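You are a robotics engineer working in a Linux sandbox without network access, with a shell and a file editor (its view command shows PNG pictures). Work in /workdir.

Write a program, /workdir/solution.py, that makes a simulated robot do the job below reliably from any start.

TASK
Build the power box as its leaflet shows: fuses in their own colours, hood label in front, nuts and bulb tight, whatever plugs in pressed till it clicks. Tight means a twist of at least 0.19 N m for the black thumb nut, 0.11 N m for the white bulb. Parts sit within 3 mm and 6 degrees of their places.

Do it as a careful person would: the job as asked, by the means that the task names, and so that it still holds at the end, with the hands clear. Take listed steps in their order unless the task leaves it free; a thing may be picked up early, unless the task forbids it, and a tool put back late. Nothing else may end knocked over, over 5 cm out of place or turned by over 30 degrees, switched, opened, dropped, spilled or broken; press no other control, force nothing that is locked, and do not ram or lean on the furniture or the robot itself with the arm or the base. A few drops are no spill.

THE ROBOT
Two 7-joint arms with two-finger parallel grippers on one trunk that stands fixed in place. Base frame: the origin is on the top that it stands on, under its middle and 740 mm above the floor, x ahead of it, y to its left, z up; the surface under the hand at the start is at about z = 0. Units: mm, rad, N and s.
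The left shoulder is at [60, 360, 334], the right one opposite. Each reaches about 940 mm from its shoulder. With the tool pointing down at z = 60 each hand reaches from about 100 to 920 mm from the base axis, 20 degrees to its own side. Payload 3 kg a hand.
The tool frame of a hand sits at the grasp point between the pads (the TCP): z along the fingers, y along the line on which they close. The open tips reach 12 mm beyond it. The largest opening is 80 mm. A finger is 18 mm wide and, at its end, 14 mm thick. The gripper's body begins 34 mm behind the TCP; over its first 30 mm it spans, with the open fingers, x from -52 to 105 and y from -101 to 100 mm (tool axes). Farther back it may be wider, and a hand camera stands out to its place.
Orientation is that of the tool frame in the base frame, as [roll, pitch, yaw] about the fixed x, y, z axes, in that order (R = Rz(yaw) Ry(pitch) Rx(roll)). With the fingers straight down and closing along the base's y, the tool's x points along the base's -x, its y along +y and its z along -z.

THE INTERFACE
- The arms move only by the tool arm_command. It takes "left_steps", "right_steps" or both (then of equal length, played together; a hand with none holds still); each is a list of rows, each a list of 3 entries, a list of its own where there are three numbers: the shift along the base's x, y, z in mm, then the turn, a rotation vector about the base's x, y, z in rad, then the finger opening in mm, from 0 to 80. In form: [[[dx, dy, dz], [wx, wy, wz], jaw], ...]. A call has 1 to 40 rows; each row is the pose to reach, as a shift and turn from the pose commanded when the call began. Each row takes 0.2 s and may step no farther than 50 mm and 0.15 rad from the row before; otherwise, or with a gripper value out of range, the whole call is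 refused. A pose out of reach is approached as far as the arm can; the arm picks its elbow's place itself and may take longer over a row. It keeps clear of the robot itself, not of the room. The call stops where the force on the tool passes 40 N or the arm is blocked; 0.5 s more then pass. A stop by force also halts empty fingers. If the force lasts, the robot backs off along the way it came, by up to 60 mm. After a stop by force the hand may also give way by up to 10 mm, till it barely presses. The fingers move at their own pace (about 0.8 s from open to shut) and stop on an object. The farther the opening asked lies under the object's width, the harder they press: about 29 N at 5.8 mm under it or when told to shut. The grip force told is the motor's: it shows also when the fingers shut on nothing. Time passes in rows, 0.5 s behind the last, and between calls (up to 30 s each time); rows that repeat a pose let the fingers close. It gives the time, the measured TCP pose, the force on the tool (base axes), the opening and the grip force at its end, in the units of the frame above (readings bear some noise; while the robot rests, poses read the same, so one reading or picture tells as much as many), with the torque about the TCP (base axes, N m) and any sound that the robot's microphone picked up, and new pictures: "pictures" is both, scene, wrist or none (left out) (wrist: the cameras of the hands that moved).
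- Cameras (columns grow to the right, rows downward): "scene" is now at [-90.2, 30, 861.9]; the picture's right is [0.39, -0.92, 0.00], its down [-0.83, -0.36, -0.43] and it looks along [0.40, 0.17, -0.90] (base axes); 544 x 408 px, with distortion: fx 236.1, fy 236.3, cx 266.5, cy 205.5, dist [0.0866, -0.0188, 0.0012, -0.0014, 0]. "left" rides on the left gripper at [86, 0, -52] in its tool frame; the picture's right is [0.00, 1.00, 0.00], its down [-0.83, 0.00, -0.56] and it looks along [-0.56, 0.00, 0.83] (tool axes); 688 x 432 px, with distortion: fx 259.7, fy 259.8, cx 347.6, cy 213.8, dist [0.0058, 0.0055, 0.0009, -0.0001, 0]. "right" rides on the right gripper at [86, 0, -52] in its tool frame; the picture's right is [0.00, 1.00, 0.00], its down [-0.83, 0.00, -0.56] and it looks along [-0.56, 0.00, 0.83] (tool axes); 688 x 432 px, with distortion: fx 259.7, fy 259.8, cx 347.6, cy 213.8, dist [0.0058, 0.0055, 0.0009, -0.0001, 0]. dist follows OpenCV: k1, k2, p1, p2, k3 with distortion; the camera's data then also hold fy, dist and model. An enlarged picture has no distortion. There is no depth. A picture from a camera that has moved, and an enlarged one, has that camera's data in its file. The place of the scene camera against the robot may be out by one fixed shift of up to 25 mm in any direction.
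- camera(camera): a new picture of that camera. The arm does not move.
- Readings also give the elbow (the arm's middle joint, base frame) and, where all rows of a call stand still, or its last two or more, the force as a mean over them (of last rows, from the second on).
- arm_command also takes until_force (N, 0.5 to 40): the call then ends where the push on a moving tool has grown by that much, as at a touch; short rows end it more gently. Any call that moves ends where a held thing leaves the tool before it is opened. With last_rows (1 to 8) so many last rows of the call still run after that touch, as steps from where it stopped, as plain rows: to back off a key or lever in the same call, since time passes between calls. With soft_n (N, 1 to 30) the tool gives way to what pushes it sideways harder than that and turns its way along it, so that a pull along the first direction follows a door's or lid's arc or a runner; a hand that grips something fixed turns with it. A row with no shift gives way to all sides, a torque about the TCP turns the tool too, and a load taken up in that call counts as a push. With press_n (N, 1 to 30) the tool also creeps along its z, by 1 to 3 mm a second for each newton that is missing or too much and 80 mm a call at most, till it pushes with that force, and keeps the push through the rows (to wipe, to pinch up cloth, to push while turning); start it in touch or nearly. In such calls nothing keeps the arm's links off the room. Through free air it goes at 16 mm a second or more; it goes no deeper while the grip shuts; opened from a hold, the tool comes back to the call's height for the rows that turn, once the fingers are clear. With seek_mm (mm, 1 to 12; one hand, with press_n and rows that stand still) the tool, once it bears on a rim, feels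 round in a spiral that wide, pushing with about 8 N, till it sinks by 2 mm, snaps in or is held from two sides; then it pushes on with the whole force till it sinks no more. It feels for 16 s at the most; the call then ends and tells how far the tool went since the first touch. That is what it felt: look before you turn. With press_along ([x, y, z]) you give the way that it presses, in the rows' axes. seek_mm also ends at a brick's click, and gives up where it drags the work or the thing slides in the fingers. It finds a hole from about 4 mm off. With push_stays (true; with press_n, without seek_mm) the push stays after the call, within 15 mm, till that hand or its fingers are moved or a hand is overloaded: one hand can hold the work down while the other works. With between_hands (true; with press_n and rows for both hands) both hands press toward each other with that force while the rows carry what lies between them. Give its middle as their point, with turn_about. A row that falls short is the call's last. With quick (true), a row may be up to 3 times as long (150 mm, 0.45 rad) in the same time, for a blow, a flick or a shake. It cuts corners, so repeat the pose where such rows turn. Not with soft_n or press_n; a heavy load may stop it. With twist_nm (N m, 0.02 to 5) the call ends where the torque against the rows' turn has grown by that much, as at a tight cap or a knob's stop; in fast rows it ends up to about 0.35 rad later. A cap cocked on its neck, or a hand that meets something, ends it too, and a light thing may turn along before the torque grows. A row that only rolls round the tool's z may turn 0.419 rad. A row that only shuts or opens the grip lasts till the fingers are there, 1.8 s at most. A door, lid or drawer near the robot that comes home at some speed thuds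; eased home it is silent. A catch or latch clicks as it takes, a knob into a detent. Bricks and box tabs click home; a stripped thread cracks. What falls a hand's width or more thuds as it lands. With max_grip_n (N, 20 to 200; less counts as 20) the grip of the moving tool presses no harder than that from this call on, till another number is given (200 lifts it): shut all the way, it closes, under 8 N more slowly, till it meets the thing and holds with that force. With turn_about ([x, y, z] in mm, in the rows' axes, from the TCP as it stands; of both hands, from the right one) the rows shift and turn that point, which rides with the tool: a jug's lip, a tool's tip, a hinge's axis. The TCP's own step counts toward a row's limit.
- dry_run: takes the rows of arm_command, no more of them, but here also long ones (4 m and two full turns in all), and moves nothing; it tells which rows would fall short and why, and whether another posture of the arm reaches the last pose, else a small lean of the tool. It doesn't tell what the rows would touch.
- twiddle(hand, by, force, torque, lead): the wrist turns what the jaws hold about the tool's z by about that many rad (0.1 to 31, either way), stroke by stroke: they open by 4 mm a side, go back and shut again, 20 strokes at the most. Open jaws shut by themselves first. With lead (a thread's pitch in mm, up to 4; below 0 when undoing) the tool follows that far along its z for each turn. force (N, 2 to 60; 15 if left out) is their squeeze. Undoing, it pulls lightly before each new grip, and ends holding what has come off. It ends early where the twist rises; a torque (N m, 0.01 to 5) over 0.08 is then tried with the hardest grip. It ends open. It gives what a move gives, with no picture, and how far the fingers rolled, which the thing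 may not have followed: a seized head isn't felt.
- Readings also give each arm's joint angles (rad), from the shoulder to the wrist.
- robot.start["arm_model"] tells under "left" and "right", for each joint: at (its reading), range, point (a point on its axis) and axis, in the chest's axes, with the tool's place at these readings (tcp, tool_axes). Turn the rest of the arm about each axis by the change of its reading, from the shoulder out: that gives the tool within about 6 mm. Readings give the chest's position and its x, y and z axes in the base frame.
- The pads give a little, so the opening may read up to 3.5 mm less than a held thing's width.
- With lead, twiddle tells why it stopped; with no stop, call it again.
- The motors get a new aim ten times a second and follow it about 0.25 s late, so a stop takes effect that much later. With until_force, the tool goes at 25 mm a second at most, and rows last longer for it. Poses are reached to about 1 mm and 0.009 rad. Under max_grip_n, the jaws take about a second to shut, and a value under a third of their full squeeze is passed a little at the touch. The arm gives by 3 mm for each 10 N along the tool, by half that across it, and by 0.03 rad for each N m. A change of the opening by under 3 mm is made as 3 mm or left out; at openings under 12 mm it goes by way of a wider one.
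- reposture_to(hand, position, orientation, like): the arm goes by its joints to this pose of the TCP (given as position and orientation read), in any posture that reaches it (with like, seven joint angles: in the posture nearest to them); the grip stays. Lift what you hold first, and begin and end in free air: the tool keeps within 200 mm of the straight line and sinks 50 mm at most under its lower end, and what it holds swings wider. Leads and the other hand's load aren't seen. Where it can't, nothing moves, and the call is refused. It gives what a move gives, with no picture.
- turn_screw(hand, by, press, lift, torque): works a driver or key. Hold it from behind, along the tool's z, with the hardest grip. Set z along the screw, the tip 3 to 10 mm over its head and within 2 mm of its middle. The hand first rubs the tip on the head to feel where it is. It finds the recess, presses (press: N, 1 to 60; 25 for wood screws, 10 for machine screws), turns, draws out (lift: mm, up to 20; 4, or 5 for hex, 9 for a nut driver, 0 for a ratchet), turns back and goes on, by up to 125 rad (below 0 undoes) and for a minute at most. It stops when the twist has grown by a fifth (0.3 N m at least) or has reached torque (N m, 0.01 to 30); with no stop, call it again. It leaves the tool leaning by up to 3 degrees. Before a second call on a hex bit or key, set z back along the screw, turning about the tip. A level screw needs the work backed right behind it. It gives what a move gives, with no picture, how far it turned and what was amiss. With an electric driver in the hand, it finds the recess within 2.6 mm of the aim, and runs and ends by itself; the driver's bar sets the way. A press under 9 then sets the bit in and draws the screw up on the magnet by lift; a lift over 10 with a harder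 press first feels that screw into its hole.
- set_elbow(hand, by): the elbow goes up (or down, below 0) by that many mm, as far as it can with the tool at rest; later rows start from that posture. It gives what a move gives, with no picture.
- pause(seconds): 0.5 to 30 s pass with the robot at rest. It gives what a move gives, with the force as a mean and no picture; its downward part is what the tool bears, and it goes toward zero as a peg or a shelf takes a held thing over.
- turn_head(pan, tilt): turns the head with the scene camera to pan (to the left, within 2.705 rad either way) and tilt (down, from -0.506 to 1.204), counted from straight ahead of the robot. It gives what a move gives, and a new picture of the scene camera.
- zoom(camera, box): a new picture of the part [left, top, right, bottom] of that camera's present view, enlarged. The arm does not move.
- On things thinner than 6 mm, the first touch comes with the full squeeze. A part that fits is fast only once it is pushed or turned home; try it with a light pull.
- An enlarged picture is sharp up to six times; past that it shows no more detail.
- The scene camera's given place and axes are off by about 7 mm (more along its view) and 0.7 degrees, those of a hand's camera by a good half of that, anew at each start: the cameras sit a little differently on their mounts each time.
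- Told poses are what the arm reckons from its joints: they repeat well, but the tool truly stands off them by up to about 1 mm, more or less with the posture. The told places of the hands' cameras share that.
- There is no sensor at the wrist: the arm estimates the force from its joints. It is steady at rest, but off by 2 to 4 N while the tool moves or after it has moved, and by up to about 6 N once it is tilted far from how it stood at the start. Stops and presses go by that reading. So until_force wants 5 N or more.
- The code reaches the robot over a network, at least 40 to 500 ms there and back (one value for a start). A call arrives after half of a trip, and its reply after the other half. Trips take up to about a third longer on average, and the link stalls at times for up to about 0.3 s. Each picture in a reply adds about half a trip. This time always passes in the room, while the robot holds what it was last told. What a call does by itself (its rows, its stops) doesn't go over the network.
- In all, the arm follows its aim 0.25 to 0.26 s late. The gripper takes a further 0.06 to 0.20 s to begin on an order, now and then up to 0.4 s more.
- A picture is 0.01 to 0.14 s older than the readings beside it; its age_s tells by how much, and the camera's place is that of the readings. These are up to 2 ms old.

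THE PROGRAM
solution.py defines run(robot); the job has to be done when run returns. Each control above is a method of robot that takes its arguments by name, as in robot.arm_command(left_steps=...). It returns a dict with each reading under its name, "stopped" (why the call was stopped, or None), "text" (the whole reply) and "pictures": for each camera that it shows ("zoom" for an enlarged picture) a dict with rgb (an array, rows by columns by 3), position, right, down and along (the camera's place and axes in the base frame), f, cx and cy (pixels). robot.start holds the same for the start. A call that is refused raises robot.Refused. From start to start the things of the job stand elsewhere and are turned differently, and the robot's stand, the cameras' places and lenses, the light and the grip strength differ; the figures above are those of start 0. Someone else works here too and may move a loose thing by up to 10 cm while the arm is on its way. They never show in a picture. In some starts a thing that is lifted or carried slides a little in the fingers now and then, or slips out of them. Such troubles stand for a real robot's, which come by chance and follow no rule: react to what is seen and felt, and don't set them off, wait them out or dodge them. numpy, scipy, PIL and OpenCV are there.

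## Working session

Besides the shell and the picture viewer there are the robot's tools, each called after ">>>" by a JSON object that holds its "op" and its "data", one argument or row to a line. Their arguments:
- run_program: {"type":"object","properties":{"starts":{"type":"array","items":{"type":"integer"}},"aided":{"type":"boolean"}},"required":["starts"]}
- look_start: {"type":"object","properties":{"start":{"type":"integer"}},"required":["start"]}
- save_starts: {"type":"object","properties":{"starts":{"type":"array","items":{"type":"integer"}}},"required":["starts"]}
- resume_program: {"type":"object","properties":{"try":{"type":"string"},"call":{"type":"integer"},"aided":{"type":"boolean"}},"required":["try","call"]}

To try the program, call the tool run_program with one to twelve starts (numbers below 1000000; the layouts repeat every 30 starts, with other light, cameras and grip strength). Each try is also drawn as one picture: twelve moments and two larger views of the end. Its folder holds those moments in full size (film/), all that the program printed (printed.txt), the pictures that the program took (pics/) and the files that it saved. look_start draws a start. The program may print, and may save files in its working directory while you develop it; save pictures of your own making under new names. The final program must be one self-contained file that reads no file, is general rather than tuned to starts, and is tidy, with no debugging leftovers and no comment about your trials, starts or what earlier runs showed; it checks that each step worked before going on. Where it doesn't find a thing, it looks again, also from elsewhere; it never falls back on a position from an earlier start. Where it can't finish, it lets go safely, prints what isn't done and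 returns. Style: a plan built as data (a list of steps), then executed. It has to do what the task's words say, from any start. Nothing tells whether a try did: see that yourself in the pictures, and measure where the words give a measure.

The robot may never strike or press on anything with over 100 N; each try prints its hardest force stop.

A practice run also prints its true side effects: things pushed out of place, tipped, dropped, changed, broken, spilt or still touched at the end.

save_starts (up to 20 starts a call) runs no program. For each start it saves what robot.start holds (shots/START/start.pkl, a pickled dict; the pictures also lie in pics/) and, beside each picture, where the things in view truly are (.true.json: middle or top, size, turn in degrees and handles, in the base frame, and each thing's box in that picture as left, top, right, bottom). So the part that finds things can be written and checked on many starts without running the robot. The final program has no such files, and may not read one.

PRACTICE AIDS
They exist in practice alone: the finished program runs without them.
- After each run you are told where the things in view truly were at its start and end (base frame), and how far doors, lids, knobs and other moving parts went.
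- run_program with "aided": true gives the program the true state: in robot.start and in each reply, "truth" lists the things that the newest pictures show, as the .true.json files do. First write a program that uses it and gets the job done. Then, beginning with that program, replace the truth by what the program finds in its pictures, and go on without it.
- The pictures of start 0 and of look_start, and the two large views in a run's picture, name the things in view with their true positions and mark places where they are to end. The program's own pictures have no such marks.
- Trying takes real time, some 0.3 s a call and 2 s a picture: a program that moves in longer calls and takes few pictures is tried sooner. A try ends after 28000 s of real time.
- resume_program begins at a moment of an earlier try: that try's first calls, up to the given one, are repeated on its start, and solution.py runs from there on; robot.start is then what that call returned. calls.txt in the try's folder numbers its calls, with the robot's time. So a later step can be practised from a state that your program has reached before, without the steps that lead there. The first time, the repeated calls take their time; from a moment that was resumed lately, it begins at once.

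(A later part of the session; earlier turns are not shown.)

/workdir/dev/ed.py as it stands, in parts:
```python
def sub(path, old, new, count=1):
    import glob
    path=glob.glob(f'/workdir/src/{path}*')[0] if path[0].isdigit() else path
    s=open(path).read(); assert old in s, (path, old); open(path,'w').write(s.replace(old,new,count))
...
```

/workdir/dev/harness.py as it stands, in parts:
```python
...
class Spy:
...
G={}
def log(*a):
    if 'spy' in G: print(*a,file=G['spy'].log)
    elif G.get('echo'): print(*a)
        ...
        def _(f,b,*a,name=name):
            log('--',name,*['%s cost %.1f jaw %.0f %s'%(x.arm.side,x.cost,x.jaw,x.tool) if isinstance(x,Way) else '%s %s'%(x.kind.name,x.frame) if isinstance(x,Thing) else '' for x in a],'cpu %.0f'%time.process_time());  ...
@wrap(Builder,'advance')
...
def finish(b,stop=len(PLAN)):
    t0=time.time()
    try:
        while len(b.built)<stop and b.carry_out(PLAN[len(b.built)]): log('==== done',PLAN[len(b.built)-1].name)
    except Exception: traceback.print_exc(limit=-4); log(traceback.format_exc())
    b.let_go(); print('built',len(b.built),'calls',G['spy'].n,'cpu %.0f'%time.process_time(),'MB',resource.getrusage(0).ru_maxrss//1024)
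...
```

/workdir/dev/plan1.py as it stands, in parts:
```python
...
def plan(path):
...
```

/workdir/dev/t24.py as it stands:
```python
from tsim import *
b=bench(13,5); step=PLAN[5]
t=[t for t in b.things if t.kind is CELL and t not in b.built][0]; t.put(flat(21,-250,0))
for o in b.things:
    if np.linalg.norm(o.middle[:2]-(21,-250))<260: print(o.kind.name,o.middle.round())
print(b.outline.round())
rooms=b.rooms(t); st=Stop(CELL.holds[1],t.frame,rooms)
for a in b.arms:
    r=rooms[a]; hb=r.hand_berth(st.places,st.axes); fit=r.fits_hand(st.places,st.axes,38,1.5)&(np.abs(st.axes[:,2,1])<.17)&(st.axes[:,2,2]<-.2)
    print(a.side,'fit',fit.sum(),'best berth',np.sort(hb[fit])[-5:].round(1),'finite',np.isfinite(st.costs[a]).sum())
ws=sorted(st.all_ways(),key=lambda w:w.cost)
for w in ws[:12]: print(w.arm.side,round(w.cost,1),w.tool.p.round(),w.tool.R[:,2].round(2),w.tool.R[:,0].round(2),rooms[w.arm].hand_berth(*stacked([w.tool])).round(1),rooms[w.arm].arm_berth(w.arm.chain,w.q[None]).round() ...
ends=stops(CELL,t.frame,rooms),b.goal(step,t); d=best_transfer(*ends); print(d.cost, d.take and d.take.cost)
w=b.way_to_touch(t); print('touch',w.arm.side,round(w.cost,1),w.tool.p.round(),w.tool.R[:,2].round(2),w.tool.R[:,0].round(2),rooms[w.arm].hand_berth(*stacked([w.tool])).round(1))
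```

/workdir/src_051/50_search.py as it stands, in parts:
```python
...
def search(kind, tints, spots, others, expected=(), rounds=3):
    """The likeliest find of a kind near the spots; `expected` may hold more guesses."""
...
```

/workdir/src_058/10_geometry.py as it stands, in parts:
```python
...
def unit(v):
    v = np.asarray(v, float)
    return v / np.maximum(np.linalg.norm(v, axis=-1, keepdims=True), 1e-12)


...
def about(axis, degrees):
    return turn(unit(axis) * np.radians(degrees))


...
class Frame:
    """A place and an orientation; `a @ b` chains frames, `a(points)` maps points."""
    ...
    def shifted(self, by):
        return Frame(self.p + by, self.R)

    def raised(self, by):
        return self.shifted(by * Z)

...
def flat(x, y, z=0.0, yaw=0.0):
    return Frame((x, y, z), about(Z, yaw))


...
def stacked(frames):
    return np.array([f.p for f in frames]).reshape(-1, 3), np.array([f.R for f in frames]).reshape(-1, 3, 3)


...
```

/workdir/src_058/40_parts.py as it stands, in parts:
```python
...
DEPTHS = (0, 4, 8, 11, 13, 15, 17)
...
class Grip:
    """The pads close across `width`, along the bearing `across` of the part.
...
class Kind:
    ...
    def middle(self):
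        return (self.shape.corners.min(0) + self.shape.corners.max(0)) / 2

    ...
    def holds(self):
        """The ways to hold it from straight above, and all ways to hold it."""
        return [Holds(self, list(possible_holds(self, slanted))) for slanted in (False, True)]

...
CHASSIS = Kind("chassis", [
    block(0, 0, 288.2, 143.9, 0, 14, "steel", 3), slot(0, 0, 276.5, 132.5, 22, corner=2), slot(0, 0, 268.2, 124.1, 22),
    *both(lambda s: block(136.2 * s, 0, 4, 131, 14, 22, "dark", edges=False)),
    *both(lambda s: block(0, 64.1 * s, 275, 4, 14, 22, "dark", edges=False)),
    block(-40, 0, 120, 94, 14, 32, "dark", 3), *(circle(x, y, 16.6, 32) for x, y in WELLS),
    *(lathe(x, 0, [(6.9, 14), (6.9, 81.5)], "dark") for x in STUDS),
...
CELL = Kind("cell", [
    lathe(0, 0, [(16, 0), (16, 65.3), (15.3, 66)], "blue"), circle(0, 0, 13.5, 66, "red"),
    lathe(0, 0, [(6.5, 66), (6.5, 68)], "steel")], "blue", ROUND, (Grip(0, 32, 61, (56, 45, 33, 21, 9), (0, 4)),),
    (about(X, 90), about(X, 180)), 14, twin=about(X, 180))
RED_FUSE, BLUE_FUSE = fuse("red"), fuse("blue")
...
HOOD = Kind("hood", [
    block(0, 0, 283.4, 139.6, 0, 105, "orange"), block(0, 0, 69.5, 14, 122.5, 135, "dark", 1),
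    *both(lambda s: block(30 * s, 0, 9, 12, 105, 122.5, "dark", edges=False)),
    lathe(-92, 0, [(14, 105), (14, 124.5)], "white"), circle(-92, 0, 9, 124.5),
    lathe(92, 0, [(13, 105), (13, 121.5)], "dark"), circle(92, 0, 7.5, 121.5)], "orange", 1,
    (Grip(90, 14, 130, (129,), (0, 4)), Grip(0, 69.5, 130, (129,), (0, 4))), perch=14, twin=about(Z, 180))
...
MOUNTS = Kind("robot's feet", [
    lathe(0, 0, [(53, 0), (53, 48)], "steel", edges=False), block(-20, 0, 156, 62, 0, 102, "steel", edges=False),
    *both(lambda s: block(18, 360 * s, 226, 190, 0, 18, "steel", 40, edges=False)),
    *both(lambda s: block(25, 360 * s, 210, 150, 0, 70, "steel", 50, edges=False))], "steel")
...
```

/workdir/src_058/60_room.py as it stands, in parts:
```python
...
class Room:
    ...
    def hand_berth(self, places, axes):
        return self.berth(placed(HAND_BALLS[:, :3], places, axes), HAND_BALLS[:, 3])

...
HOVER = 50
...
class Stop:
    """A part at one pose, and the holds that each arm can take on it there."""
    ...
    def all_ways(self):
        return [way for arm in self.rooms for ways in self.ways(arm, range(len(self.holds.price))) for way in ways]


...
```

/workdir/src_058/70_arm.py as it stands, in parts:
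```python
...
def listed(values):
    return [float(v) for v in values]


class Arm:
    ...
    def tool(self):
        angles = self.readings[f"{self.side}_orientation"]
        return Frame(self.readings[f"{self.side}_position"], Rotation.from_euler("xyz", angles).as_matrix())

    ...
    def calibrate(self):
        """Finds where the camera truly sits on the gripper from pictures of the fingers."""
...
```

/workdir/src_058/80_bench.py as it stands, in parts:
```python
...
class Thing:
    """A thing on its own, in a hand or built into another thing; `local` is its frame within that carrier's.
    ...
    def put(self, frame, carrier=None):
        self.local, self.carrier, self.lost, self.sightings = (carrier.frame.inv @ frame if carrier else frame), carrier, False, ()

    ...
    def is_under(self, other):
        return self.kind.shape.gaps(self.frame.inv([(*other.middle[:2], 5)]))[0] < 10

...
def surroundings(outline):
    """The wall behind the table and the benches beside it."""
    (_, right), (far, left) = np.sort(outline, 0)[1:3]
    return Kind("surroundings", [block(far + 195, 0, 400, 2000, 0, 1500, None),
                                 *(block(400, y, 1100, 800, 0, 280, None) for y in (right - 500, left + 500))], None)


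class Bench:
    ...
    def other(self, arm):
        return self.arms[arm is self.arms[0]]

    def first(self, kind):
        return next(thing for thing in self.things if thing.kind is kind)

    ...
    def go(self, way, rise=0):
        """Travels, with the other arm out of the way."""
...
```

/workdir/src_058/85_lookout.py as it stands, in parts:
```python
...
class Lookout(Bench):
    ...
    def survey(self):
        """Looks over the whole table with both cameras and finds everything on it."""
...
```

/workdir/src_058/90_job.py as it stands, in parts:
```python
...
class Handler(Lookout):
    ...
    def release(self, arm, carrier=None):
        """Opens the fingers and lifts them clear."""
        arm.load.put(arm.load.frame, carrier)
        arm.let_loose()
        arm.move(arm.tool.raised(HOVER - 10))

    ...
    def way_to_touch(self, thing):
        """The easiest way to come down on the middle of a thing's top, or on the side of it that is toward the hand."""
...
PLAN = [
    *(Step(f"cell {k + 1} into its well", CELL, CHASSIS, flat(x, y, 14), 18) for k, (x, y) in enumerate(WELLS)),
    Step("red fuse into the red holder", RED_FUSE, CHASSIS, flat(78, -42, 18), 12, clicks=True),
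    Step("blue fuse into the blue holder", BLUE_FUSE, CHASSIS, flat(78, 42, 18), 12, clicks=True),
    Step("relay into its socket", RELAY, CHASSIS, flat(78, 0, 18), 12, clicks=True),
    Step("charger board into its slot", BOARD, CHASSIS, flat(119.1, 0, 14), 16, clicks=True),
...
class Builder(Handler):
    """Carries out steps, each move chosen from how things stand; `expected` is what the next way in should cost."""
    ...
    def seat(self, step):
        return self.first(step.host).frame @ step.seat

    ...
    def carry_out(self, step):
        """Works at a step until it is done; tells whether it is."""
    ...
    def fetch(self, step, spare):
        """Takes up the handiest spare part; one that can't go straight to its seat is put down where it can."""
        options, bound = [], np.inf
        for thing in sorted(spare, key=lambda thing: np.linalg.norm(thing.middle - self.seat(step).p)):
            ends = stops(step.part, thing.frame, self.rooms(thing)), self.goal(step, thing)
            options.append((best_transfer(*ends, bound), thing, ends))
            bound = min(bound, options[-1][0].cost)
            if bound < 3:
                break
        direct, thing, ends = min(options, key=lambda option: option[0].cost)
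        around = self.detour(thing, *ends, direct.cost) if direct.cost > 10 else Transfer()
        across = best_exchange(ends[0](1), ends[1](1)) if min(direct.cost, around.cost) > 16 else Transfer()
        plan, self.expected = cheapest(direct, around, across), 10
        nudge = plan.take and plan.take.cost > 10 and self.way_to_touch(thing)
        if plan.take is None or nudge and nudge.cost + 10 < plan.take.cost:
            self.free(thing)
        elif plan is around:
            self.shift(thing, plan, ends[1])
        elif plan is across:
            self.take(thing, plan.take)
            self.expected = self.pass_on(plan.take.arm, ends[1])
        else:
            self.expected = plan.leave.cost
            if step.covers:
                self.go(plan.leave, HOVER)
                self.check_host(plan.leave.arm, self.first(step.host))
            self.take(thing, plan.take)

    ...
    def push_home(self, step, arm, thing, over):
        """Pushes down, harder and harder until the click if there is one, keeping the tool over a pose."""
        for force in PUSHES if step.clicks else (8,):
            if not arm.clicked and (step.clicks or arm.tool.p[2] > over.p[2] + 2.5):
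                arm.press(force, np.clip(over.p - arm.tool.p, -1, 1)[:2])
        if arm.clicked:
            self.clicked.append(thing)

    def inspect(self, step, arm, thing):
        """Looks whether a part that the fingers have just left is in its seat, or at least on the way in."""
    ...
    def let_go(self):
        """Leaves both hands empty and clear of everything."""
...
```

```bash
cd /workdir/dev; cat selfc3.py | head -60; grep -l dry_run *.py; grep -n -A8 "dry_run" probe.py | head -40
```

```text
from harness import *
import re, collections
from scipy.optimize import least_squares
class R: Refused=Exception; start=None
b=restore(R,'/workdir/runs/015_start6/state_survey.pkl'); A={a.side:a for a in b.arms}
if not os.path.exists('selfc3.pkl'):
  S=pickle.load(open('selfc.pkl','rb'))
  for d in pickle.load(open('/workdir/runs/018_start6/dry.pkl','rb')):
    m=re.search(r'\(row (\d+): (.*?); short by ([\d.]+) mm',d['text']); a=A[d['side']]; t=Frame(*d['tool']); rows=[np.zeros(6)]+d['rows']
    if m: k=int(m[1]); dd=rows[k]-rows[k-1]; rows=rows[:k]+[rows[k]-dd*min(1,float(m[3])/np.linalg.norm(dd[:3]))]
    q=d['q'][None]
    for w in rows[1:]: q,ok=a.chain.solve(*stacked([t.nudged(w)]),q,6,relax=False)
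    S.append(dict(side=d['side'],why=m[2] if m else 'free',q=q[0],oq=d['oq'],tool=fr(t.nudged(rows[-1])),ok=ok[0]))
  pickle.dump(S,open('selfc3.pkl','wb'))
S=[s for s in pickle.load(open('selfc3.pkl','rb')) if s['ok'] and ('meet' in s['why'] or s['why']=='free')]
print(collections.Counter(s['why'] for s in S))
N=len(S); FK=lambda side,q:[v[0] for v in A[side].chain.forward(q[None])]
me=[np.array(v) for v in zip(*[FK(s['side'],s['q']) for s in S])]; ot=[np.array(v) for v in zip(*[FK('left' if s['side']=='right' else 'right',s['oq']) for s in S])]
sg=np.array([A[s['side']].sign for s in S])[:,None]; free=np.array([s['why']=='free' for s in S])
P0=dict(py=75,pz=-62,pr=30,cx=92,cz=-67,cr=25,br=22,l7=45,w5=50,fb=42,fr=13,col=74,sh=75,shl=72,b0=90,b0z=100,b0x=55,b1=105,b1x=-20,m0=-5,m1=-180,mr=32,bar=50,barx=25,cyl=68)
def model(p):
    T=lambda pts:placed(np.array(pts,float),me[0],me[1]); W=me[2][:,4]; fa=-me[3][:,4]*sg; side=-me[3][:,5]*sg; st=lambda *v:np.stack(v,1)
    balls={'palm':(T([(0,y*p['py'],z) for y in(-1,-.5,0,.5,1) for z in(p['pz'],p['pz']-22)]),p['pr']),'cam':(T([(p['cx'],0,p['cz']),(60,0,-85)]),p['cr']),'box':(T([(-40,0,-65)]),p['br']),
      'l7':(T([(0,0,z) for z in(-140,-175,-210,-250)]),p['l7']),'fin':(T([(0,28,0),(0,-28,0),(0,39,-28),(0,-39,-28)]),p['fr']),'l6':(st(W),48),'w5':(st(W+78*side,W+78*side-55*fa),p['w5']),'fb':(st(W-120*fa+62*side,W-190*fa+25*side),p['fb'])}
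    c=lambda x,z,y=360:np.c_[np.full(N,x),-y*sg[:,0],np.full(N,z)]; O=ot[2][:,0]
    rods={'col':(c(60,140),O,p['col']),'sh':(O-p['shl']*ot[3][:,1],O+p['shl']*ot[3][:,1],p['sh']),'b0':(c(p['b0x'],0),c(p['b0x'],p['b0z']),p['b0']),'b1':(c(p['b1x'],20),c(p['b1x']+40,20),p['b1']),
      'mast':(c(p['m0'],100,0),c(p['m1'],860,0),p['mr']),'bar':(c(-60,75,0),c(p['barx'],75,0),p['bar']),'cyl':(c(0,0,0),c(0,20,0),p['cyl'])}
    out={}
    for m,(B,r) in balls.items():
        for o,(a,e,rr) in rods.items():
            d=B-a[:,None]; s=(e-a)[:,None]; d=d-np.clip((d*s).sum(-1)/(s*s).sum(-1),0,1)[...,None]*s; out[m,o]=np.linalg.norm(d,axis=2).min(1)-r-rr
    return out
x0=np.array(list(P0.values()),float)
def f(x):
    d=np.min(list(model(dict(zip(P0,x))).values()),0); return np.r_[np.where(free,np.minimum(d,0),np.where(d>0,1.5*d,d)),(x-x0)*.4]
r=least_squares(f,x0,loss='soft_l1',f_scale=4,diff_step=1e-3); p=dict(zip(P0,r.x)); print({k:round(v) for k,v in p.items()})
out=model(p); K=list(out); V=np.array(list(out.values())); res=collections.defaultdict(list)
for i in range(N): res['free' if free[i] else K[V[:,i].argmin()]].append(V[:,i].min())
for k in res: print(k,len(res[k]),np.round(np.percentile(res[k],[0,10,50,90,100])))
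```

```bash
cd /workdir; python - <<'E'
import sys; sys.path.insert(0,'dev')
from ed import *
sub('40','(Grip(0, 32, 61, (56, 45, 33, 21, 9), (0, 4)),),\n    (about(X, 90), about(X, 180)), 14, twin=about(X, 180))','(Grip(0, 32, 61, (56, 45, 33, 21, 9), DEPTHS[:4]),),\n    (about(X, 90), about(X, 180)), 14, twin=about(X, 180))')
sub('90','            if step.covers:\n                self.go(plan.leave, HOVER)','            if step.covers and not self.first(step.host).is_under(thing):\n                self.go(plan.leave, HOVER)')
E
cat >> dev/harness.py <<'E'
def corner(robot):
    """the cell nearest to a base first; maps the robot's limit there"""
    import re
    b=Builder(Spy(robot)); b.survey(); G['maxsb']=8
    cells=[t for t in b.things if t.kind is CELL]; t=min(cells,key=lambda t:np.hypot(t.middle[0]-60,abs(t.middle[1])-360)); log('@@ cell',t.frame)
    rooms=b.rooms(t); ws=sorted(Stop(CELL.holds[1],t.frame,rooms).all_ways(),key=lambda w:w.cost); rng=np.random.default_rng(int(time.time()*1000)%2**31)
    if rng.random()<0.5 and ws:
        for w in [ws[0],ws[rng.integers(min(len(ws),20))],b.way_to_touch(t)]:
          try:
            b.go(w,HOVER); a=w.arm
            for jaw in (0,38,80):
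                d=w.tool.p-a.tool.p; steps=[d*k/20 for k in range(1,21)]+[d+unit(w.tool.R[:,2]*(1,1,0))*k for k in range(1,21)]
                r=robot.dry_run(**{a.side+'_steps':[[listed(s),[0.,0.,0.],float(jaw)] for s in steps]}); m=re.search(r'\(row (\d+): (.*?); short by ([\d.]+) mm',r['text'])
                log('@@ dry',a.side,jaw,w.tool,m and (m.groups(),rooms[a].hand_berth(*stacked([a.tool.shifted(steps[int(m[1])-1])])).round(1)))
          except Setback as e: log('@@ dry setback',e)
    extra=[o for o in cells if o is not t]; b.built+=extra
    print(b.carry_out(PLAN[0]),'calls',G['spy'].n,'cpu %.0f'%time.process_time()); b.let_go()
def hoodtest(robot):
    b=Builder(Spy(robot)); a=min(b.arms,key=lambda a:a.opening if a.tool.p[2]<200 else 99); b.other(a).parked=True; b.other(a).parking=b.other(a).q
    b.outline=np.array([[-70,-560],[730,-560],[740,850],[-64,850.]]); b.fixtures=[MOUNTS,surroundings(b.outline)]; step=PLAN[13]
    host=Thing(CHASSIS,flat(301,239,0,yaw=-85)); hood=Thing(HOOD,Frame()); b.things=[hood,host]; hood.put(b.seat(step).raised(1.5),a); a.load=hood; a.jaw=0
    log('@@ tool',a.side,a.tool,robot.start['text'][-300:].replace('\n','|'))
    b.push_home(step,a,hood,a.tool.raised(-2)); b.release(a,host); log('@@ calib',a.calibrate()); b.table_colours[a]=np.array([150,140,110.])
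    b.inspect(step,a,hood); log('@@ after inspect',hood.carrier is host,hood.frame,host.frame); hood.put(hood.frame,host)
    for _ in range(2):
        try: b.finish(step,hood); log('@@ finished'); break
        except Setback as e: log('!!',e); hood.put(hood.frame,host)
E
dev/gox.sh "hoodtest(robot) if robot.start['time_s']>100 else corner(robot)"; cd dev; time python t24.py | tail -14; grep -n "def table_colour" -A8 ../src/50_search.py
```

```text
left 10.5 [  19. -244.   65.] [ 0.16 -0.59 -0.79] [-0.21  0.77 -0.61] [0.9] [33.]
left 11.1 [  19. -244.   54.] [ 0.16 -0.59 -0.79] [-0.21  0.77 -0.61] [0.4] [31.]
left 11.1 [  19. -242.   64.] [ 0.18 -0.68 -0.71] [-0.18  0.68 -0.71] [1.4] [16.]
right 12.0 [  16. -241.   60.] [ 0.46 -0.8  -0.38] [ 0.19 -0.33  0.92] [-0.9] [18.]
right 12.1 [  16. -241.   49.] [ 0.46 -0.8  -0.38] [ 0.19 -0.33  0.92] [-0.9] [19.]
left 12.1 [  19. -244.   42.] [ 0.16 -0.59 -0.79] [-0.21  0.77 -0.61] [-0.5] [28.]
left 12.5 [  19. -242.   53.] [ 0.18 -0.68 -0.71] [-0.18  0.68 -0.71] [1.4] [30.]
right 12.7 [  16. -242.   39.] [ 0.43 -0.75 -0.5 ] [ 0.25 -0.43  0.87] [-1.2] [13.]
right 12.7 [  16. -242.   62.] [ 0.43 -0.75 -0.5 ] [ 0.25 -0.43  0.87] [-1.2] [16.]
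right 12.8 [  16. -242.   51.] [ 0.43 -0.75 -0.5 ] [ 0.25 -0.43  0.87] [-1.2] [17.]
right 12.9 [  16. -241.   37.] [ 0.46 -0.8  -0.38] [ 0.19 -0.33  0.92] [-1.] [21.]
left 13.1 [  20. -245.   62.] [ 0.16 -0.59 -0.79] [-0.21  0.77 -0.61] [-0.9] [34.]
26.185997730045024 13.130652564776202
touch left 11.3 [  18. -236.   81.] [ 0.17 -0.62 -0.77] [-0.2   0.74 -0.64] [8.7]
10:def table_colour(view):
11-    """The colour of the table in a view of most of it."""
12-    pixels = view.project(np.mgrid[0:550:10, -400:400:10, 0:1].reshape(3, -1).T)
13-    columns, rows = pixels[view.inside(pixels)].astype(int).T
14-    return np.median(view.rgb[rows, columns], 0)
15-
16-
17-def suitabilities(rgb, table):
18-    """How well pixels suit each of COLOURS, judged against the table's colour."""
real	0m3.684s
user	0m3.307s
sys	0m0.574s
```

>>> {"op": "run_program", "data": {
  "starts": [313,73,13,43,103,133]
}}

```text
start 313: the program crashed; ended at 472 s after 134 calls; force stops 0; side effects: none; picture: runs/059_start313/film.png
truly, at the start (base frame, mm): power box chassis middle [267.0, 141.0, 51.0], turned -92.0 degrees; large blue cell middle [21.0, -250.0, 34.0], turned 138.0 degrees; large blue cell middle [303.0, -117.0, 34.0], turned 64.0 degrees; large blue cell middle [31.0, 140.0, 34.0], turned -77.0 degrees; large blue cell middle [98.0, -4.0, 34.0], turned 17.0 degrees; large blue cell middle [483.0, -206.0, 34.0], turned 141.0 degrees; large blue cell middle [117.0, 62.0, 34.0], turned -131.0 degrees; contact plate middle [413.0, 263.0, 9.0], turned -87.0 degrees; red fuse middle [400.0, -30.0, 25.0], turned -88.0 degrees; blue fuse middle [402.0, -90.0, 25.0], turned -88.0 degrees; yellow relay middle [129.0, -182.0, 20.0], turned 58.0 degrees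; charger board middle [406.0, -198.0, 34.0], turned -88.0 degrees; black thumb nut middle [376.0, 124.0, 8.0], turned -95.0 degrees; black thumb nut middle [460.0, 56.0, 8.0], turned -80.0 degrees; orange hood middle [457.0, 488.0, 68.0], turned -174.0 degrees; red isolator plug middle [485.0, -273.0, 21.0], turned -115.0 degrees
truly, at the end (base frame, mm): power box chassis middle [267.0, 141.0, 51.0], turned -92.0 degrees; large blue cell middle [21.0, -250.0, 34.0], turned 138.0 degrees; large blue cell middle [303.0, -117.0, 34.0], turned 64.0 degrees; large blue cell middle [31.0, 140.0, 34.0], turned -77.0 degrees; large blue cell middle [98.0, -4.0, 34.0], turned 17.0 degrees; large blue cell middle [483.0, -206.0, 34.0], turned 141.0 degrees; large blue cell middle [117.0, 62.0, 34.0], turned -131.0 degrees; contact plate middle [413.0, 263.0, 9.0], turned -87.0 degrees; red fuse middle [400.0, -30.0, 25.0], turned -88.0 degrees; blue fuse middle [402.0, -90.0, 25.0], turned -88.0 degrees; yellow relay middle [129.0, -182.0, 20.0], turned 58.0 degrees; charger board middle [406.0, -198.0, 34.0], turned -88.0 degrees; black thumb nut middle [376.0, 124.0, 8.0], turned -95.0 degrees; black thumb nut middle [460.0, 56.0, 8.0], turned -80.0 degrees; orange hood middle [457.0, 488.0, 68.0], turned -174.0 degrees; red isolator plug middle [485.0, -273.0, 21.0], turned -115.0 degrees
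    ~^^^^^^^^^^
  File "/workdir/snap/024118/dev/harness.py", line 96, in _
    log('--',name,*['%s cost %.1f jaw %.0f %s'%(x.arm.side,x.cost,x.jaw,x.tool) if isinstance(x,Way) else '%s %s'%(x.kind.name,x.frame) if isinstance(x,Thing) else '' for x in a],'cpu %.0f'%time.process_time()); return f(b,*a)
                                                                                                                                                                                                                           ~^^^^^^
  File "/workdir/snap/024118/dev/../src/90_job.py", line 45, in take
    self.reach_for(thing, way)
    ~~~~~~~~~~~~~~^^^^^^^^^^^^
  File "/workdir/snap/024118/dev/../src/90_job.py", line 27, in reach_for
    self.go(way, HOVER)
    ~~~~~~~^^^^^^^^^^^^
  File "/workdir/snap/024118/dev/../src/80_bench.py", line 139, in go
    self.travel(way, rise)
    ~~~~~~~~~~~^^^^^^^^^^^
  File "/workdir/snap/024118/dev/../src/80_bench.py", line 128, in travel
    arm.move(goal)
    ~~~~~~~~^^^^^^
  File "/workdir/snap/024118/dev/../src/70_arm.py", line 129, in move
    raise self.failure(goal, "the arm didn't get where it was sent")
core.Setback: the arm didn't get where it was sent

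During handling of the above exception, another exception occurred:

Traceback (most recent call last):
  File "solution.py", line 3, in run
    def run(robot): hoodtest(robot) if robot.start['time_s']>100 else corner(robot)
                                                                      ~~~~~~^^^^^^^
  File "/workdir/snap/024118/dev/harness.py", line 201, in corner
    print(b.carry_out(PLAN[0]),'calls',G['spy'].n,'cpu %.0f'%time.process_time()); b.let_go()
          ~~~~~~~~~~~^^^^^^^^^
  File "/workdir/snap/024118/dev/../src/90_job.py", line 329, in carry_out
    if self.advance(step):
       ~~~~~~~~~~~~^^^^^^
  File "/workdir/snap/024118/dev/harness.py", line 53, in <lambda>
    f=getattr(cls,name); setattr(cls,name,lambda *a,**k:g(f,*a,**k))
                                                        ~^^^^^^^^^^
  File "/workdir/snap/024118/dev/harness.py", line 103, in _
    if G['sb']>G.get('maxsb',25): raise RuntimeError('too many setbacks')
                                  ^^^^^^^^^^^^^^^^^^^^^^^^^^^^^^^^^^^^^^^
RuntimeError: too many setbacks

start 73: the program crashed; ended at 450 s after 118 calls; force stops 0; side effects: none; picture: runs/059_start73/film.png
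truly, at the start (base frame, mm): power box chassis middle [267.0, 141.0, 51.0], turned -92.0 degrees; large blue cell middle [21.0, -250.0, 34.0], turned 138.0 degrees; large blue cell middle [303.0, -117.0, 34.0], turned 64.0 degrees; large blue cell middle [31.0, 140.0, 34.0], turned -77.0 degrees; large blue cell middle [98.0, -4.0, 34.0], turned 17.0 degrees; large blue cell middle [483.0, -206.0, 34.0], turned 141.0 degrees; large blue cell middle [117.0, 62.0, 34.0], turned -131.0 degrees; contact plate middle [413.0, 263.0, 9.0], turned -87.0 degrees; red fuse middle [400.0, -30.0, 25.0], turned -88.0 degrees; blue fuse middle [402.0, -90.0, 25.0], turned -88.0 degrees; yellow relay middle [129.0, -182.0, 20.0], turned 58.0 degrees; charger board middle [406.0, -198.0, 34.0], turned -88.0 degrees; black thumb nut middle [376.0, 124.0, 8.0], turned -95.0 degrees; black thumb nut middle [460.0, 56.0, 8.0], turned -80.0 degrees; orange hood middle [457.0, 488.0, 68.0], turned -174.0 degrees; red isolator plug middle [485.0, -273.0, 21.0], turned -115.0 degrees
truly, at the end (base frame, mm): power box chassis middle [267.0, 141.0, 51.0], turned -92.0 degrees; large blue cell middle [21.0, -250.0, 34.0], turned 138.0 degrees; large blue cell middle [303.0, -117.0, 34.0], turned 64.0 degrees; large blue cell middle [31.0, 140.0, 34.0], turned -77.0 degrees; large blue cell middle [98.0, -4.0, 34.0], turned 17.0 degrees; large blue cell middle [483.0, -206.0, 34.0], turned 141.0 degrees; large blue cell middle [117.0, 62.0, 34.0], turned -131.0 degrees; contact plate middle [413.0, 263.0, 9.0], turned -87.0 degrees; red fuse middle [400.0, -30.0, 25.0], turned -88.0 degrees; blue fuse middle [402.0, -90.0, 25.0], turned -88.0 degrees; charger board middle [406.0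, -198.0, 34.0], turned -88.0 degrees; black thumb nut middle [376.0, 124.0, 8.0], turned -95.0 degrees; black thumb nut middle [460.0, 56.0, 8.0], turned -80.0 degrees; orange hood middle [457.0, 488.0, 68.0], turned -174.0 degrees; red isolator plug middle [485.0, -273.0, 21.0], turned -115.0 degrees; white bulb middle [223.0, -170.0, 33.0], turned 137.0 degrees
    ~^^^^^^^^^^
  File "/workdir/snap/024118/dev/harness.py", line 96, in _
    log('--',name,*['%s cost %.1f jaw %.0f %s'%(x.arm.side,x.cost,x.jaw,x.tool) if isinstance(x,Way) else '%s %s'%(x.kind.name,x.frame) if isinstance(x,Thing) else '' for x in a],'cpu %.0f'%time.process_time()); return f(b,*a)
                                                                                                                                                                                                                           ~^^^^^^
  File "/workdir/snap/024118/dev/../src/90_job.py", line 45, in take
    self.reach_for(thing, way)
    ~~~~~~~~~~~~~~^^^^^^^^^^^^
  File "/workdir/snap/024118/dev/../src/90_job.py", line 27, in reach_for
    self.go(way, HOVER)
    ~~~~~~~^^^^^^^^^^^^
  File "/workdir/snap/024118/dev/../src/80_bench.py", line 139, in go
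    self.travel(way, rise)
    ~~~~~~~~~~~^^^^^^^^^^^
  File "/workdir/snap/024118/dev/../src/80_bench.py", line 128, in travel
    arm.move(goal)
    ~~~~~~~~^^^^^^
  File "/workdir/snap/024118/dev/../src/70_arm.py", line 129, in move
    raise self.failure(goal, "the arm didn't get where it was sent")
core.Setback: the arm didn't get where it was sent

During handling of the above exception, another exception occurred:

Traceback (most recent call last):
  File "solution.py", line 3, in run
    def run(robot): hoodtest(robot) if robot.start['time_s']>100 else corner(robot)
                                                                      ~~~~~~^^^^^^^
  File "/workdir/snap/024118/dev/harness.py", line 201, in corner
    print(b.carry_out(PLAN[0]),'calls',G['spy'].n,'cpu %.0f'%time.process_time()); b.let_go()
          ~~~~~~~~~~~^^^^^^^^^
  File "/workdir/snap/024118/dev/../src/90_job.py", line 329, in carry_out
    if self.advance(step):
       ~~~~~~~~~~~~^^^^^^
  File "/workdir/snap/024118/dev/harness.py", line 53, in <lambda>
    f=getattr(cls,name); setattr(cls,name,lambda *a,**k:g(f,*a,**k))
                                                        ~^^^^^^^^^^
  File "/workdir/snap/024118/dev/harness.py", line 103, in _
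    if G['sb']>G.get('maxsb',25): raise RuntimeError('too many setbacks')
                                  ^^^^^^^^^^^^^^^^^^^^^^^^^^^^^^^^^^^^^^^
RuntimeError: too many setbacks

start 13: the program crashed; ended at 364 s after 90 calls; force stops 0; side effects: none; picture: runs/059_start13/film.png
truly, at the start (base frame, mm): power box chassis middle [267.0, 141.0, 51.0], turned -92.0 degrees; large blue cell middle [21.0, -250.0, 34.0], turned 138.0 degrees; large blue cell middle [303.0, -117.0, 34.0], turned 64.0 degrees; large blue cell middle [31.0, 140.0, 34.0], turned -77.0 degrees; large blue cell middle [98.0, -4.0, 34.0], turned 17.0 degrees; large blue cell middle [483.0, -206.0, 34.0], turned 141.0 degrees; large blue cell middle [117.0, 62.0, 34.0], turned -131.0 degrees; contact plate middle [413.0, 263.0, 9.0], turned -87.0 degrees; red fuse middle [400.0, -30.0, 25.0], turned -88.0 degrees; blue fuse middle [402.0, -90.0, 25.0], turned -88.0 degrees; yellow relay middle [129.0, -182.0, 20.0], turned 58.0 degrees; charger board middle [406.0, -198.0, 34.0], turned -88.0 degrees; black thumb nut middle [376.0, 124.0, 8.0], turned -95.0 degrees; black thumb nut middle [460.0, 56.0, 8.0], turned -80.0 degrees; orange hood middle [457.0, 488.0, 68.0], turned -174.0 degrees; red isolator plug middle [485.0, -273.0, 21.0], turned -115.0 degrees
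truly, at the end (base frame, mm): power box chassis middle [267.0, 141.0, 51.0], turned -92.0 degrees; large blue cell middle [303.0, -117.0, 34.0], turned 64.0 degrees; large blue cell middle [483.0, -206.0, 34.0], turned 141.0 degrees; contact plate middle [413.0, 263.0, 9.0], turned -87.0 degrees; red fuse middle [400.0, -30.0, 25.0], turned -88.0 degrees; blue fuse middle [402.0, -90.0, 25.0], turned -88.0 degrees; yellow relay middle [129.0, -182.0, 20.0], turned 58.0 degrees; charger board middle [406.0, -198.0, 34.0], turned -88.0 degrees; black thumb nut middle [376.0, 124.0, 8.0], turned -95.0 degrees; black thumb nut middle [460.0, 56.0, 8.0], turned -80.0 degrees; orange hood middle [457.0, 488.0, 68.0], turned -174.0 degrees; red isolator plug middle [485.0, -273.0, 21.0], turned -115.0 degrees; white bulb middle [223.0, -170.0, 33.0], turned 137.0 degrees; wooden bulb holder middle [255.0, -270.0, 11.0], turned -90.0 degrees; wooden fuse holder middle [404.0, -140.0, 10.0], turned -88.0 degrees
             ~^^^^^^^^^^
  File "/workdir/snap/024118/dev/harness.py", line 96, in _
    log('--',name,*['%s cost %.1f jaw %.0f %s'%(x.arm.side,x.cost,x.jaw,x.tool) if isinstance(x,Way) else '%s %s'%(x.kind.name,x.frame) if isinstance(x,Thing) else '' for x in a],'cpu %.0f'%time.process_time()); return f(b,*a)
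                                                                                                                                                                                                                           ~^^^^^^
  File "/workdir/snap/024118/dev/../src/90_job.py", line 45, in take
    self.reach_for(thing, way)
    ~~~~~~~~~~~~~~^^^^^^^^^^^^
  File "/workdir/snap/024118/dev/../src/90_job.py", line 27, in reach_for
    self.go(way, HOVER)
    ~~~~~~~^^^^^^^^^^^^
  File "/workdir/snap/024118/dev/../src/80_bench.py", line 139, in go
    self.travel(way, rise)
    ~~~~~~~~~~~^^^^^^^^^^^
  File "/workdir/snap/024118/dev/../src/80_bench.py", line 117, in travel
    arm.follow(up)
    ~~~~~~~~~~^^^^
  File "/workdir/snap/024118/dev/../src/70_arm.py", line 117, in follow
    raise Setback("the arm didn't get where it was sent")
core.Setback: the arm didn't get where it was sent

During handling of the above exception, another exception occurred:

Traceback (most recent call last):
  File "solution.py", line 3, in run
    def run(robot): hoodtest(robot) if robot.start['time_s']>100 else corner(robot)
                                                                      ~~~~~~^^^^^^^
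  File "/workdir/snap/024118/dev/harness.py", line 201, in corner
    print(b.carry_out(PLAN[0]),'calls',G['spy'].n,'cpu %.0f'%time.process_time()); b.let_go()
          ~~~~~~~~~~~^^^^^^^^^
  File "/workdir/snap/024118/dev/../src/90_job.py", line 329, in carry_out
    if self.advance(step):
       ~~~~~~~~~~~~^^^^^^
  File "/workdir/snap/024118/dev/harness.py", line 53, in <lambda>
    f=getattr(cls,name); setattr(cls,name,lambda *a,**k:g(f,*a,**k))
                                                        ~^^^^^^^^^^
  File "/workdir/snap/024118/dev/harness.py", line 103, in _
    if G['sb']>G.get('maxsb',25): raise RuntimeError('too many setbacks')
                                  ^^^^^^^^^^^^^^^^^^^^^^^^^^^^^^^^^^^^^^^
RuntimeError: too many setbacks

start 43: the program crashed; ended at 403 s after 113 calls; force stops 0; side effects: none; picture: runs/059_start43/film.png
truly, at the start (base frame, mm): power box chassis middle [267.0, 141.0, 51.0], turned -92.0 degrees; large blue cell middle [21.0, -250.0, 34.0], turned 138.0 degrees; large blue cell middle [303.0, -117.0, 34.0], turned 64.0 degrees; large blue cell middle [31.0, 140.0, 34.0], turned -77.0 degrees; large blue cell middle [98.0, -4.0, 34.0], turned 17.0 degrees; large blue cell middle [483.0, -206.0, 34.0], turned 141.0 degrees; large blue cell middle [117.0, 62.0, 34.0], turned -131.0 degrees; contact plate middle [413.0, 263.0, 9.0], turned -87.0 degrees; red fuse middle [400.0, -30.0, 25.0], turned -88.0 degrees; blue fuse middle [402.0, -90.0, 25.0], turned -88.0 degrees; yellow relay middle [129.0, -182.0, 20.0], turned 58.0 degrees; charger board middle [406.0, -198.0, 34.0], turned -88.0 degrees; black thumb nut middle [376.0, 124.0, 8.0], turned -95.0 degrees; black thumb nut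 middle [460.0, 56.0, 8.0], turned -80.0 degrees; orange hood middle [457.0, 488.0, 68.0], turned -174.0 degrees; red isolator plug middle [485.0, -273.0, 21.0], turned -115.0 degrees
truly, at the end (base frame, mm): power box chassis middle [267.0, 141.0, 51.0], turned -92.0 degrees; large blue cell middle [21.0, -250.0, 34.0], turned 138.0 degrees; large blue cell middle [303.0, -117.0, 34.0], turned 64.0 degrees; large blue cell middle [31.0, 140.0, 34.0], turned -77.0 degrees; large blue cell middle [98.0, -4.0, 34.0], turned 17.0 degrees; large blue cell middle [483.0, -206.0, 34.0], turned 141.0 degrees; large blue cell middle [117.0, 62.0, 34.0], turned -131.0 degrees; contact plate middle [413.0, 263.0, 9.0], turned -87.0 degrees; red fuse middle [400.0, -30.0, 25.0], turned -88.0 degrees; blue fuse middle [402.0, -90.0, 25.0], turned -88.0 degrees; yellow relay middle [129.0, -182.0, 20.0], turned 58.0 degrees; charger board middle [406.0, -198.0, 34.0], turned -88.0 degrees; black thumb nut middle [376.0, 124.0, 8.0], turned -95.0 degrees; black thumb nut middle [460.0, 56.0, 8.0], turned -80.0 degrees; orange hood middle [457.0, 488.0, 68.0], turned -174.0 degrees; red isolator plug middle [485.0, -273.0, 21.0], turned -115.0 degrees
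    ~^^^^^^^^^^
  File "/workdir/snap/024118/dev/harness.py", line 96, in _
    log('--',name,*['%s cost %.1f jaw %.0f %s'%(x.arm.side,x.cost,x.jaw,x.tool) if isinstance(x,Way) else '%s %s'%(x.kind.name,x.frame) if isinstance(x,Thing) else '' for x in a],'cpu %.0f'%time.process_time()); return f(b,*a)
                                                                                                                                                                                                                           ~^^^^^^
  File "/workdir/snap/024118/dev/../src/90_job.py", line 45, in take
    self.reach_for(thing, way)
    ~~~~~~~~~~~~~~^^^^^^^^^^^^
  File "/workdir/snap/024118/dev/../src/90_job.py", line 27, in reach_for
    self.go(way, HOVER)
    ~~~~~~~^^^^^^^^^^^^
  File "/workdir/snap/024118/dev/../src/80_bench.py", line 139, in go
    self.travel(way, rise)
    ~~~~~~~~~~~^^^^^^^^^^^
  File "/workdir/snap/024118/dev/../src/80_bench.py", line 128, in travel
    arm.move(goal)
    ~~~~~~~~^^^^^^
  File "/workdir/snap/024118/dev/../src/70_arm.py", line 129, in move
    raise self.failure(goal, "the arm didn't get where it was sent")
core.Setback: the arm didn't get where it was sent

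During handling of the above exception, another exception occurred:

Traceback (most recent call last):
  File "solution.py", line 3, in run
    def run(robot): hoodtest(robot) if robot.start['time_s']>100 else corner(robot)
                                                                      ~~~~~~^^^^^^^
  File "/workdir/snap/024118/dev/harness.py", line 201, in corner
    print(b.carry_out(PLAN[0]),'calls',G['spy'].n,'cpu %.0f'%time.process_time()); b.let_go()
          ~~~~~~~~~~~^^^^^^^^^
  File "/workdir/snap/024118/dev/../src/90_job.py", line 329, in carry_out
    if self.advance(step):
       ~~~~~~~~~~~~^^^^^^
  File "/workdir/snap/024118/dev/harness.py", line 53, in <lambda>
    f=getattr(cls,name); setattr(cls,name,lambda *a,**k:g(f,*a,**k))
                                                        ~^^^^^^^^^^
  File "/workdir/snap/024118/dev/harness.py", line 103, in _
    if G['sb']>G.get('maxsb',25): raise RuntimeError('too many setbacks')
                                  ^^^^^^^^^^^^^^^^^^^^^^^^^^^^^^^^^^^^^^^
RuntimeError: too many setbacks

start 103: the program crashed; ended at 397 s after 97 calls; force stops 0; side effects: none; picture: runs/059_start103/film.png
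truly, at the start (base frame, mm): power box chassis middle [267.0, 141.0, 51.0], turned -92.0 degrees; large blue cell middle [21.0, -250.0, 34.0], turned 138.0 degrees; large blue cell middle [303.0, -117.0, 34.0], turned 64.0 degrees; large blue cell middle [31.0, 140.0, 34.0], turned -77.0 degrees; large blue cell middle [98.0, -4.0, 34.0], turned 17.0 degrees; large blue cell middle [483.0, -206.0, 34.0], turned 141.0 degrees; large blue cell middle [117.0, 62.0, 34.0], turned -131.0 degrees; contact plate middle [413.0, 263.0, 9.0], turned -87.0 degrees; red fuse middle [400.0, -30.0, 25.0], turned -88.0 degrees; blue fuse middle [402.0, -90.0, 25.0], turned -88.0 degrees; yellow relay middle [129.0, -182.0, 20.0], turned 58.0 degrees; charger board middle [406.0, -198.0, 34.0], turned -88.0 degrees; black thumb nut middle [376.0, 124.0, 8.0], turned -95.0 degrees; black thumb nut middle [460.0, 56.0, 8.0], turned -80.0 degrees; orange hood middle [457.0, 488.0, 68.0], turned -174.0 degrees; red isolator plug middle [485.0, -273.0, 21.0], turned -115.0 degrees
truly, at the end (base frame, mm): power box chassis middle [267.0, 141.0, 51.0], turned -92.0 degrees; large blue cell middle [303.0, -117.0, 34.0], turned 64.0 degrees; large blue cell middle [31.0, 140.0, 34.0], turned -77.0 degrees; large blue cell middle [483.0, -206.0, 34.0], turned 141.0 degrees; large blue cell middle [117.0, 62.0, 34.0], turned -131.0 degrees; contact plate middle [413.0, 263.0, 9.0], turned -87.0 degrees; red fuse middle [400.0, -30.0, 25.0], turned -88.0 degrees; blue fuse middle [402.0, -90.0, 25.0], turned -88.0 degrees; charger board middle [406.0, -198.0, 34.0], turned -88.0 degrees; black thumb nut middle [460.0, 56.0, 8.0], turned -80.0 degrees; orange hood middle [457.0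, 488.0, 68.0], turned -174.0 degrees; red isolator plug middle [485.0, -273.0, 21.0], turned -115.0 degrees; white bulb middle [223.0, -170.0, 33.0], turned 137.0 degrees; wooden bulb holder middle [255.0, -270.0, 11.0], turned -90.0 degrees; wooden fuse holder middle [404.0, -140.0, 10.0], turned -88.0 degrees
e 53, in <lambda>
    f=getattr(cls,name); setattr(cls,name,lambda *a,**k:g(f,*a,**k))
                                                        ~^^^^^^^^^^
  File "/workdir/snap/024118/dev/harness.py", line 96, in _
    log('--',name,*['%s cost %.1f jaw %.0f %s'%(x.arm.side,x.cost,x.jaw,x.tool) if isinstance(x,Way) else '%s %s'%(x.kind.name,x.frame) if isinstance(x,Thing) else '' for x in a],'cpu %.0f'%time.process_time()); return f(b,*a)
                                                                                                                                                                                                                           ~^^^^^^
  File "/workdir/snap/024118/dev/../src/90_job.py", line 45, in take
    self.reach_for(thing, way)
    ~~~~~~~~~~~~~~^^^^^^^^^^^^
  File "/workdir/snap/024118/dev/../src/90_job.py", line 27, in reach_for
    self.go(way, HOVER)
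    ~~~~~~~^^^^^^^^^^^^
  File "/workdir/snap/024118/dev/../src/80_bench.py", line 139, in go
    self.travel(way, rise)
    ~~~~~~~~~~~^^^^^^^^^^^
  File "/workdir/snap/024118/dev/../src/80_bench.py", line 114, in travel
    raise arm.failure(goal, "there is no clear way")
core.Setback: there is no clear way

During handling of the above exception, another exception occurred:

Traceback (most recent call last):
  File "solution.py", line 3, in run
    def run(robot): hoodtest(robot) if robot.start['time_s']>100 else corner(robot)
                                                                      ~~~~~~^^^^^^^
  File "/workdir/snap/024118/dev/harness.py", line 201, in corner
    print(b.carry_out(PLAN[0]),'calls',G['spy'].n,'cpu %.0f'%time.process_time()); b.let_go()
          ~~~~~~~~~~~^^^^^^^^^
  File "/workdir/snap/024118/dev/../src/90_job.py", line 329, in carry_out
    if self.advance(step):
       ~~~~~~~~~~~~^^^^^^
  File "/workdir/snap/024118/dev/harness.py", line 53, in <lambda>
    f=getattr(cls,name); setattr(cls,name,lambda *a,**k:g(f,*a,**k))
                                                        ~^^^^^^^^^^
  File "/workdir/snap/024118/dev/harness.py", line 103, in _
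    if G['sb']>G.get('maxsb',25): raise RuntimeError('too many setbacks')
                                  ^^^^^^^^^^^^^^^^^^^^^^^^^^^^^^^^^^^^^^^
RuntimeError: too many setbacks

start 133: the program crashed; ended at 300 s after 71 calls; force stops 0; side effects: none; picture: runs/059_start133/film.png
truly, at the start (base frame, mm): power box chassis middle [267.0, 141.0, 51.0], turned -92.0 degrees; large blue cell middle [21.0, -250.0, 34.0], turned 138.0 degrees; large blue cell middle [303.0, -117.0, 34.0], turned 64.0 degrees; large blue cell middle [31.0, 140.0, 34.0], turned -77.0 degrees; large blue cell middle [98.0, -4.0, 34.0], turned 17.0 degrees; large blue cell middle [483.0, -206.0, 34.0], turned 141.0 degrees; large blue cell middle [117.0, 62.0, 34.0], turned -131.0 degrees; contact plate middle [413.0, 263.0, 9.0], turned -87.0 degrees; red fuse middle [400.0, -30.0, 25.0], turned -88.0 degrees; blue fuse middle [402.0, -90.0, 25.0], turned -88.0 degrees; yellow relay middle [129.0, -182.0, 20.0], turned 58.0 degrees; charger board middle [406.0, -198.0, 34.0], turned -88.0 degrees; black thumb nut middle [376.0, 124.0, 8.0], turned -95.0 degrees; black thumb nut middle [460.0, 56.0, 8.0], turned -80.0 degrees; orange hood middle [457.0, 488.0, 68.0], turned -174.0 degrees; red isolator plug middle [485.0, -273.0, 21.0], turned -115.0 degrees
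truly, at the end (base frame, mm): large blue cell middle [303.0, -117.0, 34.0], turned 64.0 degrees; large blue cell middle [31.0, 140.0, 34.0], turned -77.0 degrees; large blue cell middle [483.0, -206.0, 34.0], turned 141.0 degrees; contact plate middle [413.0, 263.0, 9.0], turned -87.0 degrees; red fuse middle [400.0, -30.0, 25.0], turned -88.0 degrees; blue fuse middle [402.0, -90.0, 25.0], turned -88.0 degrees; charger board middle [406.0, -198.0, 34.0], turned -88.0 degrees; black thumb nut middle [460.0, 56.0, 8.0], turned -80.0 degrees; orange hood middle [457.0, 488.0, 68.0], turned -174.0 degrees; red isolator plug middle [485.0, -273.0, 21.0], turned -115.0 degrees; white bulb middle [223.0, -170.0, 33.0], turned 137.0 degrees; wooden bulb holder middle [255.0, -270.0, 11.0], turned -90.0 degrees; wooden fuse holder middle [404.0, -140.0, 10.0], turned -88.0 degrees
er.take)
    ~~~~~~~~~^^^^^^^^^^^^^^^^^^^^^^
  File "/workdir/snap/024118/dev/harness.py", line 53, in <lambda>
    f=getattr(cls,name); setattr(cls,name,lambda *a,**k:g(f,*a,**k))
                                                        ~^^^^^^^^^^
  File "/workdir/snap/024118/dev/harness.py", line 96, in _
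    log('--',name,*['%s cost %.1f jaw %.0f %s'%(x.arm.side,x.cost,x.jaw,x.tool) if isinstance(x,Way) else '%s %s'%(x.kind.name,x.frame) if isinstance(x,Thing) else '' for x in a],'cpu %.0f'%time.process_time()); return f(b,*a)
                                                                                                                                                                                                                           ~^^^^^^
  File "/workdir/snap/024118/dev/../src/90_job.py", line 45, in take
    self.reach_for(thing, way)
    ~~~~~~~~~~~~~~^^^^^^^^^^^^
  File "/workdir/snap/024118/dev/../src/90_job.py", line 27, in reach_for
    self.go(way, HOVER)
    ~~~~~~~^^^^^^^^^^^^
  File "/workdir/snap/024118/dev/../src/80_bench.py", line 137, in go
    raise way.arm.failure(way.tool, "the other arm can't make room") from None
core.Setback: the other arm can't make room

During handling of the above exception, another exception occurred:

Traceback (most recent call last):
  File "solution.py", line 3, in run
    def run(robot): hoodtest(robot) if robot.start['time_s']>100 else corner(robot)
                                                                      ~~~~~~^^^^^^^
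  File "/workdir/snap/024118/dev/harness.py", line 201, in corner
    print(b.carry_out(PLAN[0]),'calls',G['spy'].n,'cpu %.0f'%time.process_time()); b.let_go()
          ~~~~~~~~~~~^^^^^^^^^
  File "/workdir/snap/024118/dev/../src/90_job.py", line 329, in carry_out
    if self.advance(step):
       ~~~~~~~~~~~~^^^^^^
  File "/workdir/snap/024118/dev/harness.py", line 53, in <lambda>
    f=getattr(cls,name); setattr(cls,name,lambda *a,**k:g(f,*a,**k))
                                                        ~^^^^^^^^^^
  File "/workdir/snap/024118/dev/harness.py", line 103, in _
    if G['sb']>G.get('maxsb',25): raise RuntimeError('too many setbacks')
                                  ^^^^^^^^^^^^^^^^^^^^^^^^^^^^^^^^^^^^^^^
RuntimeError: too many setbacks
```

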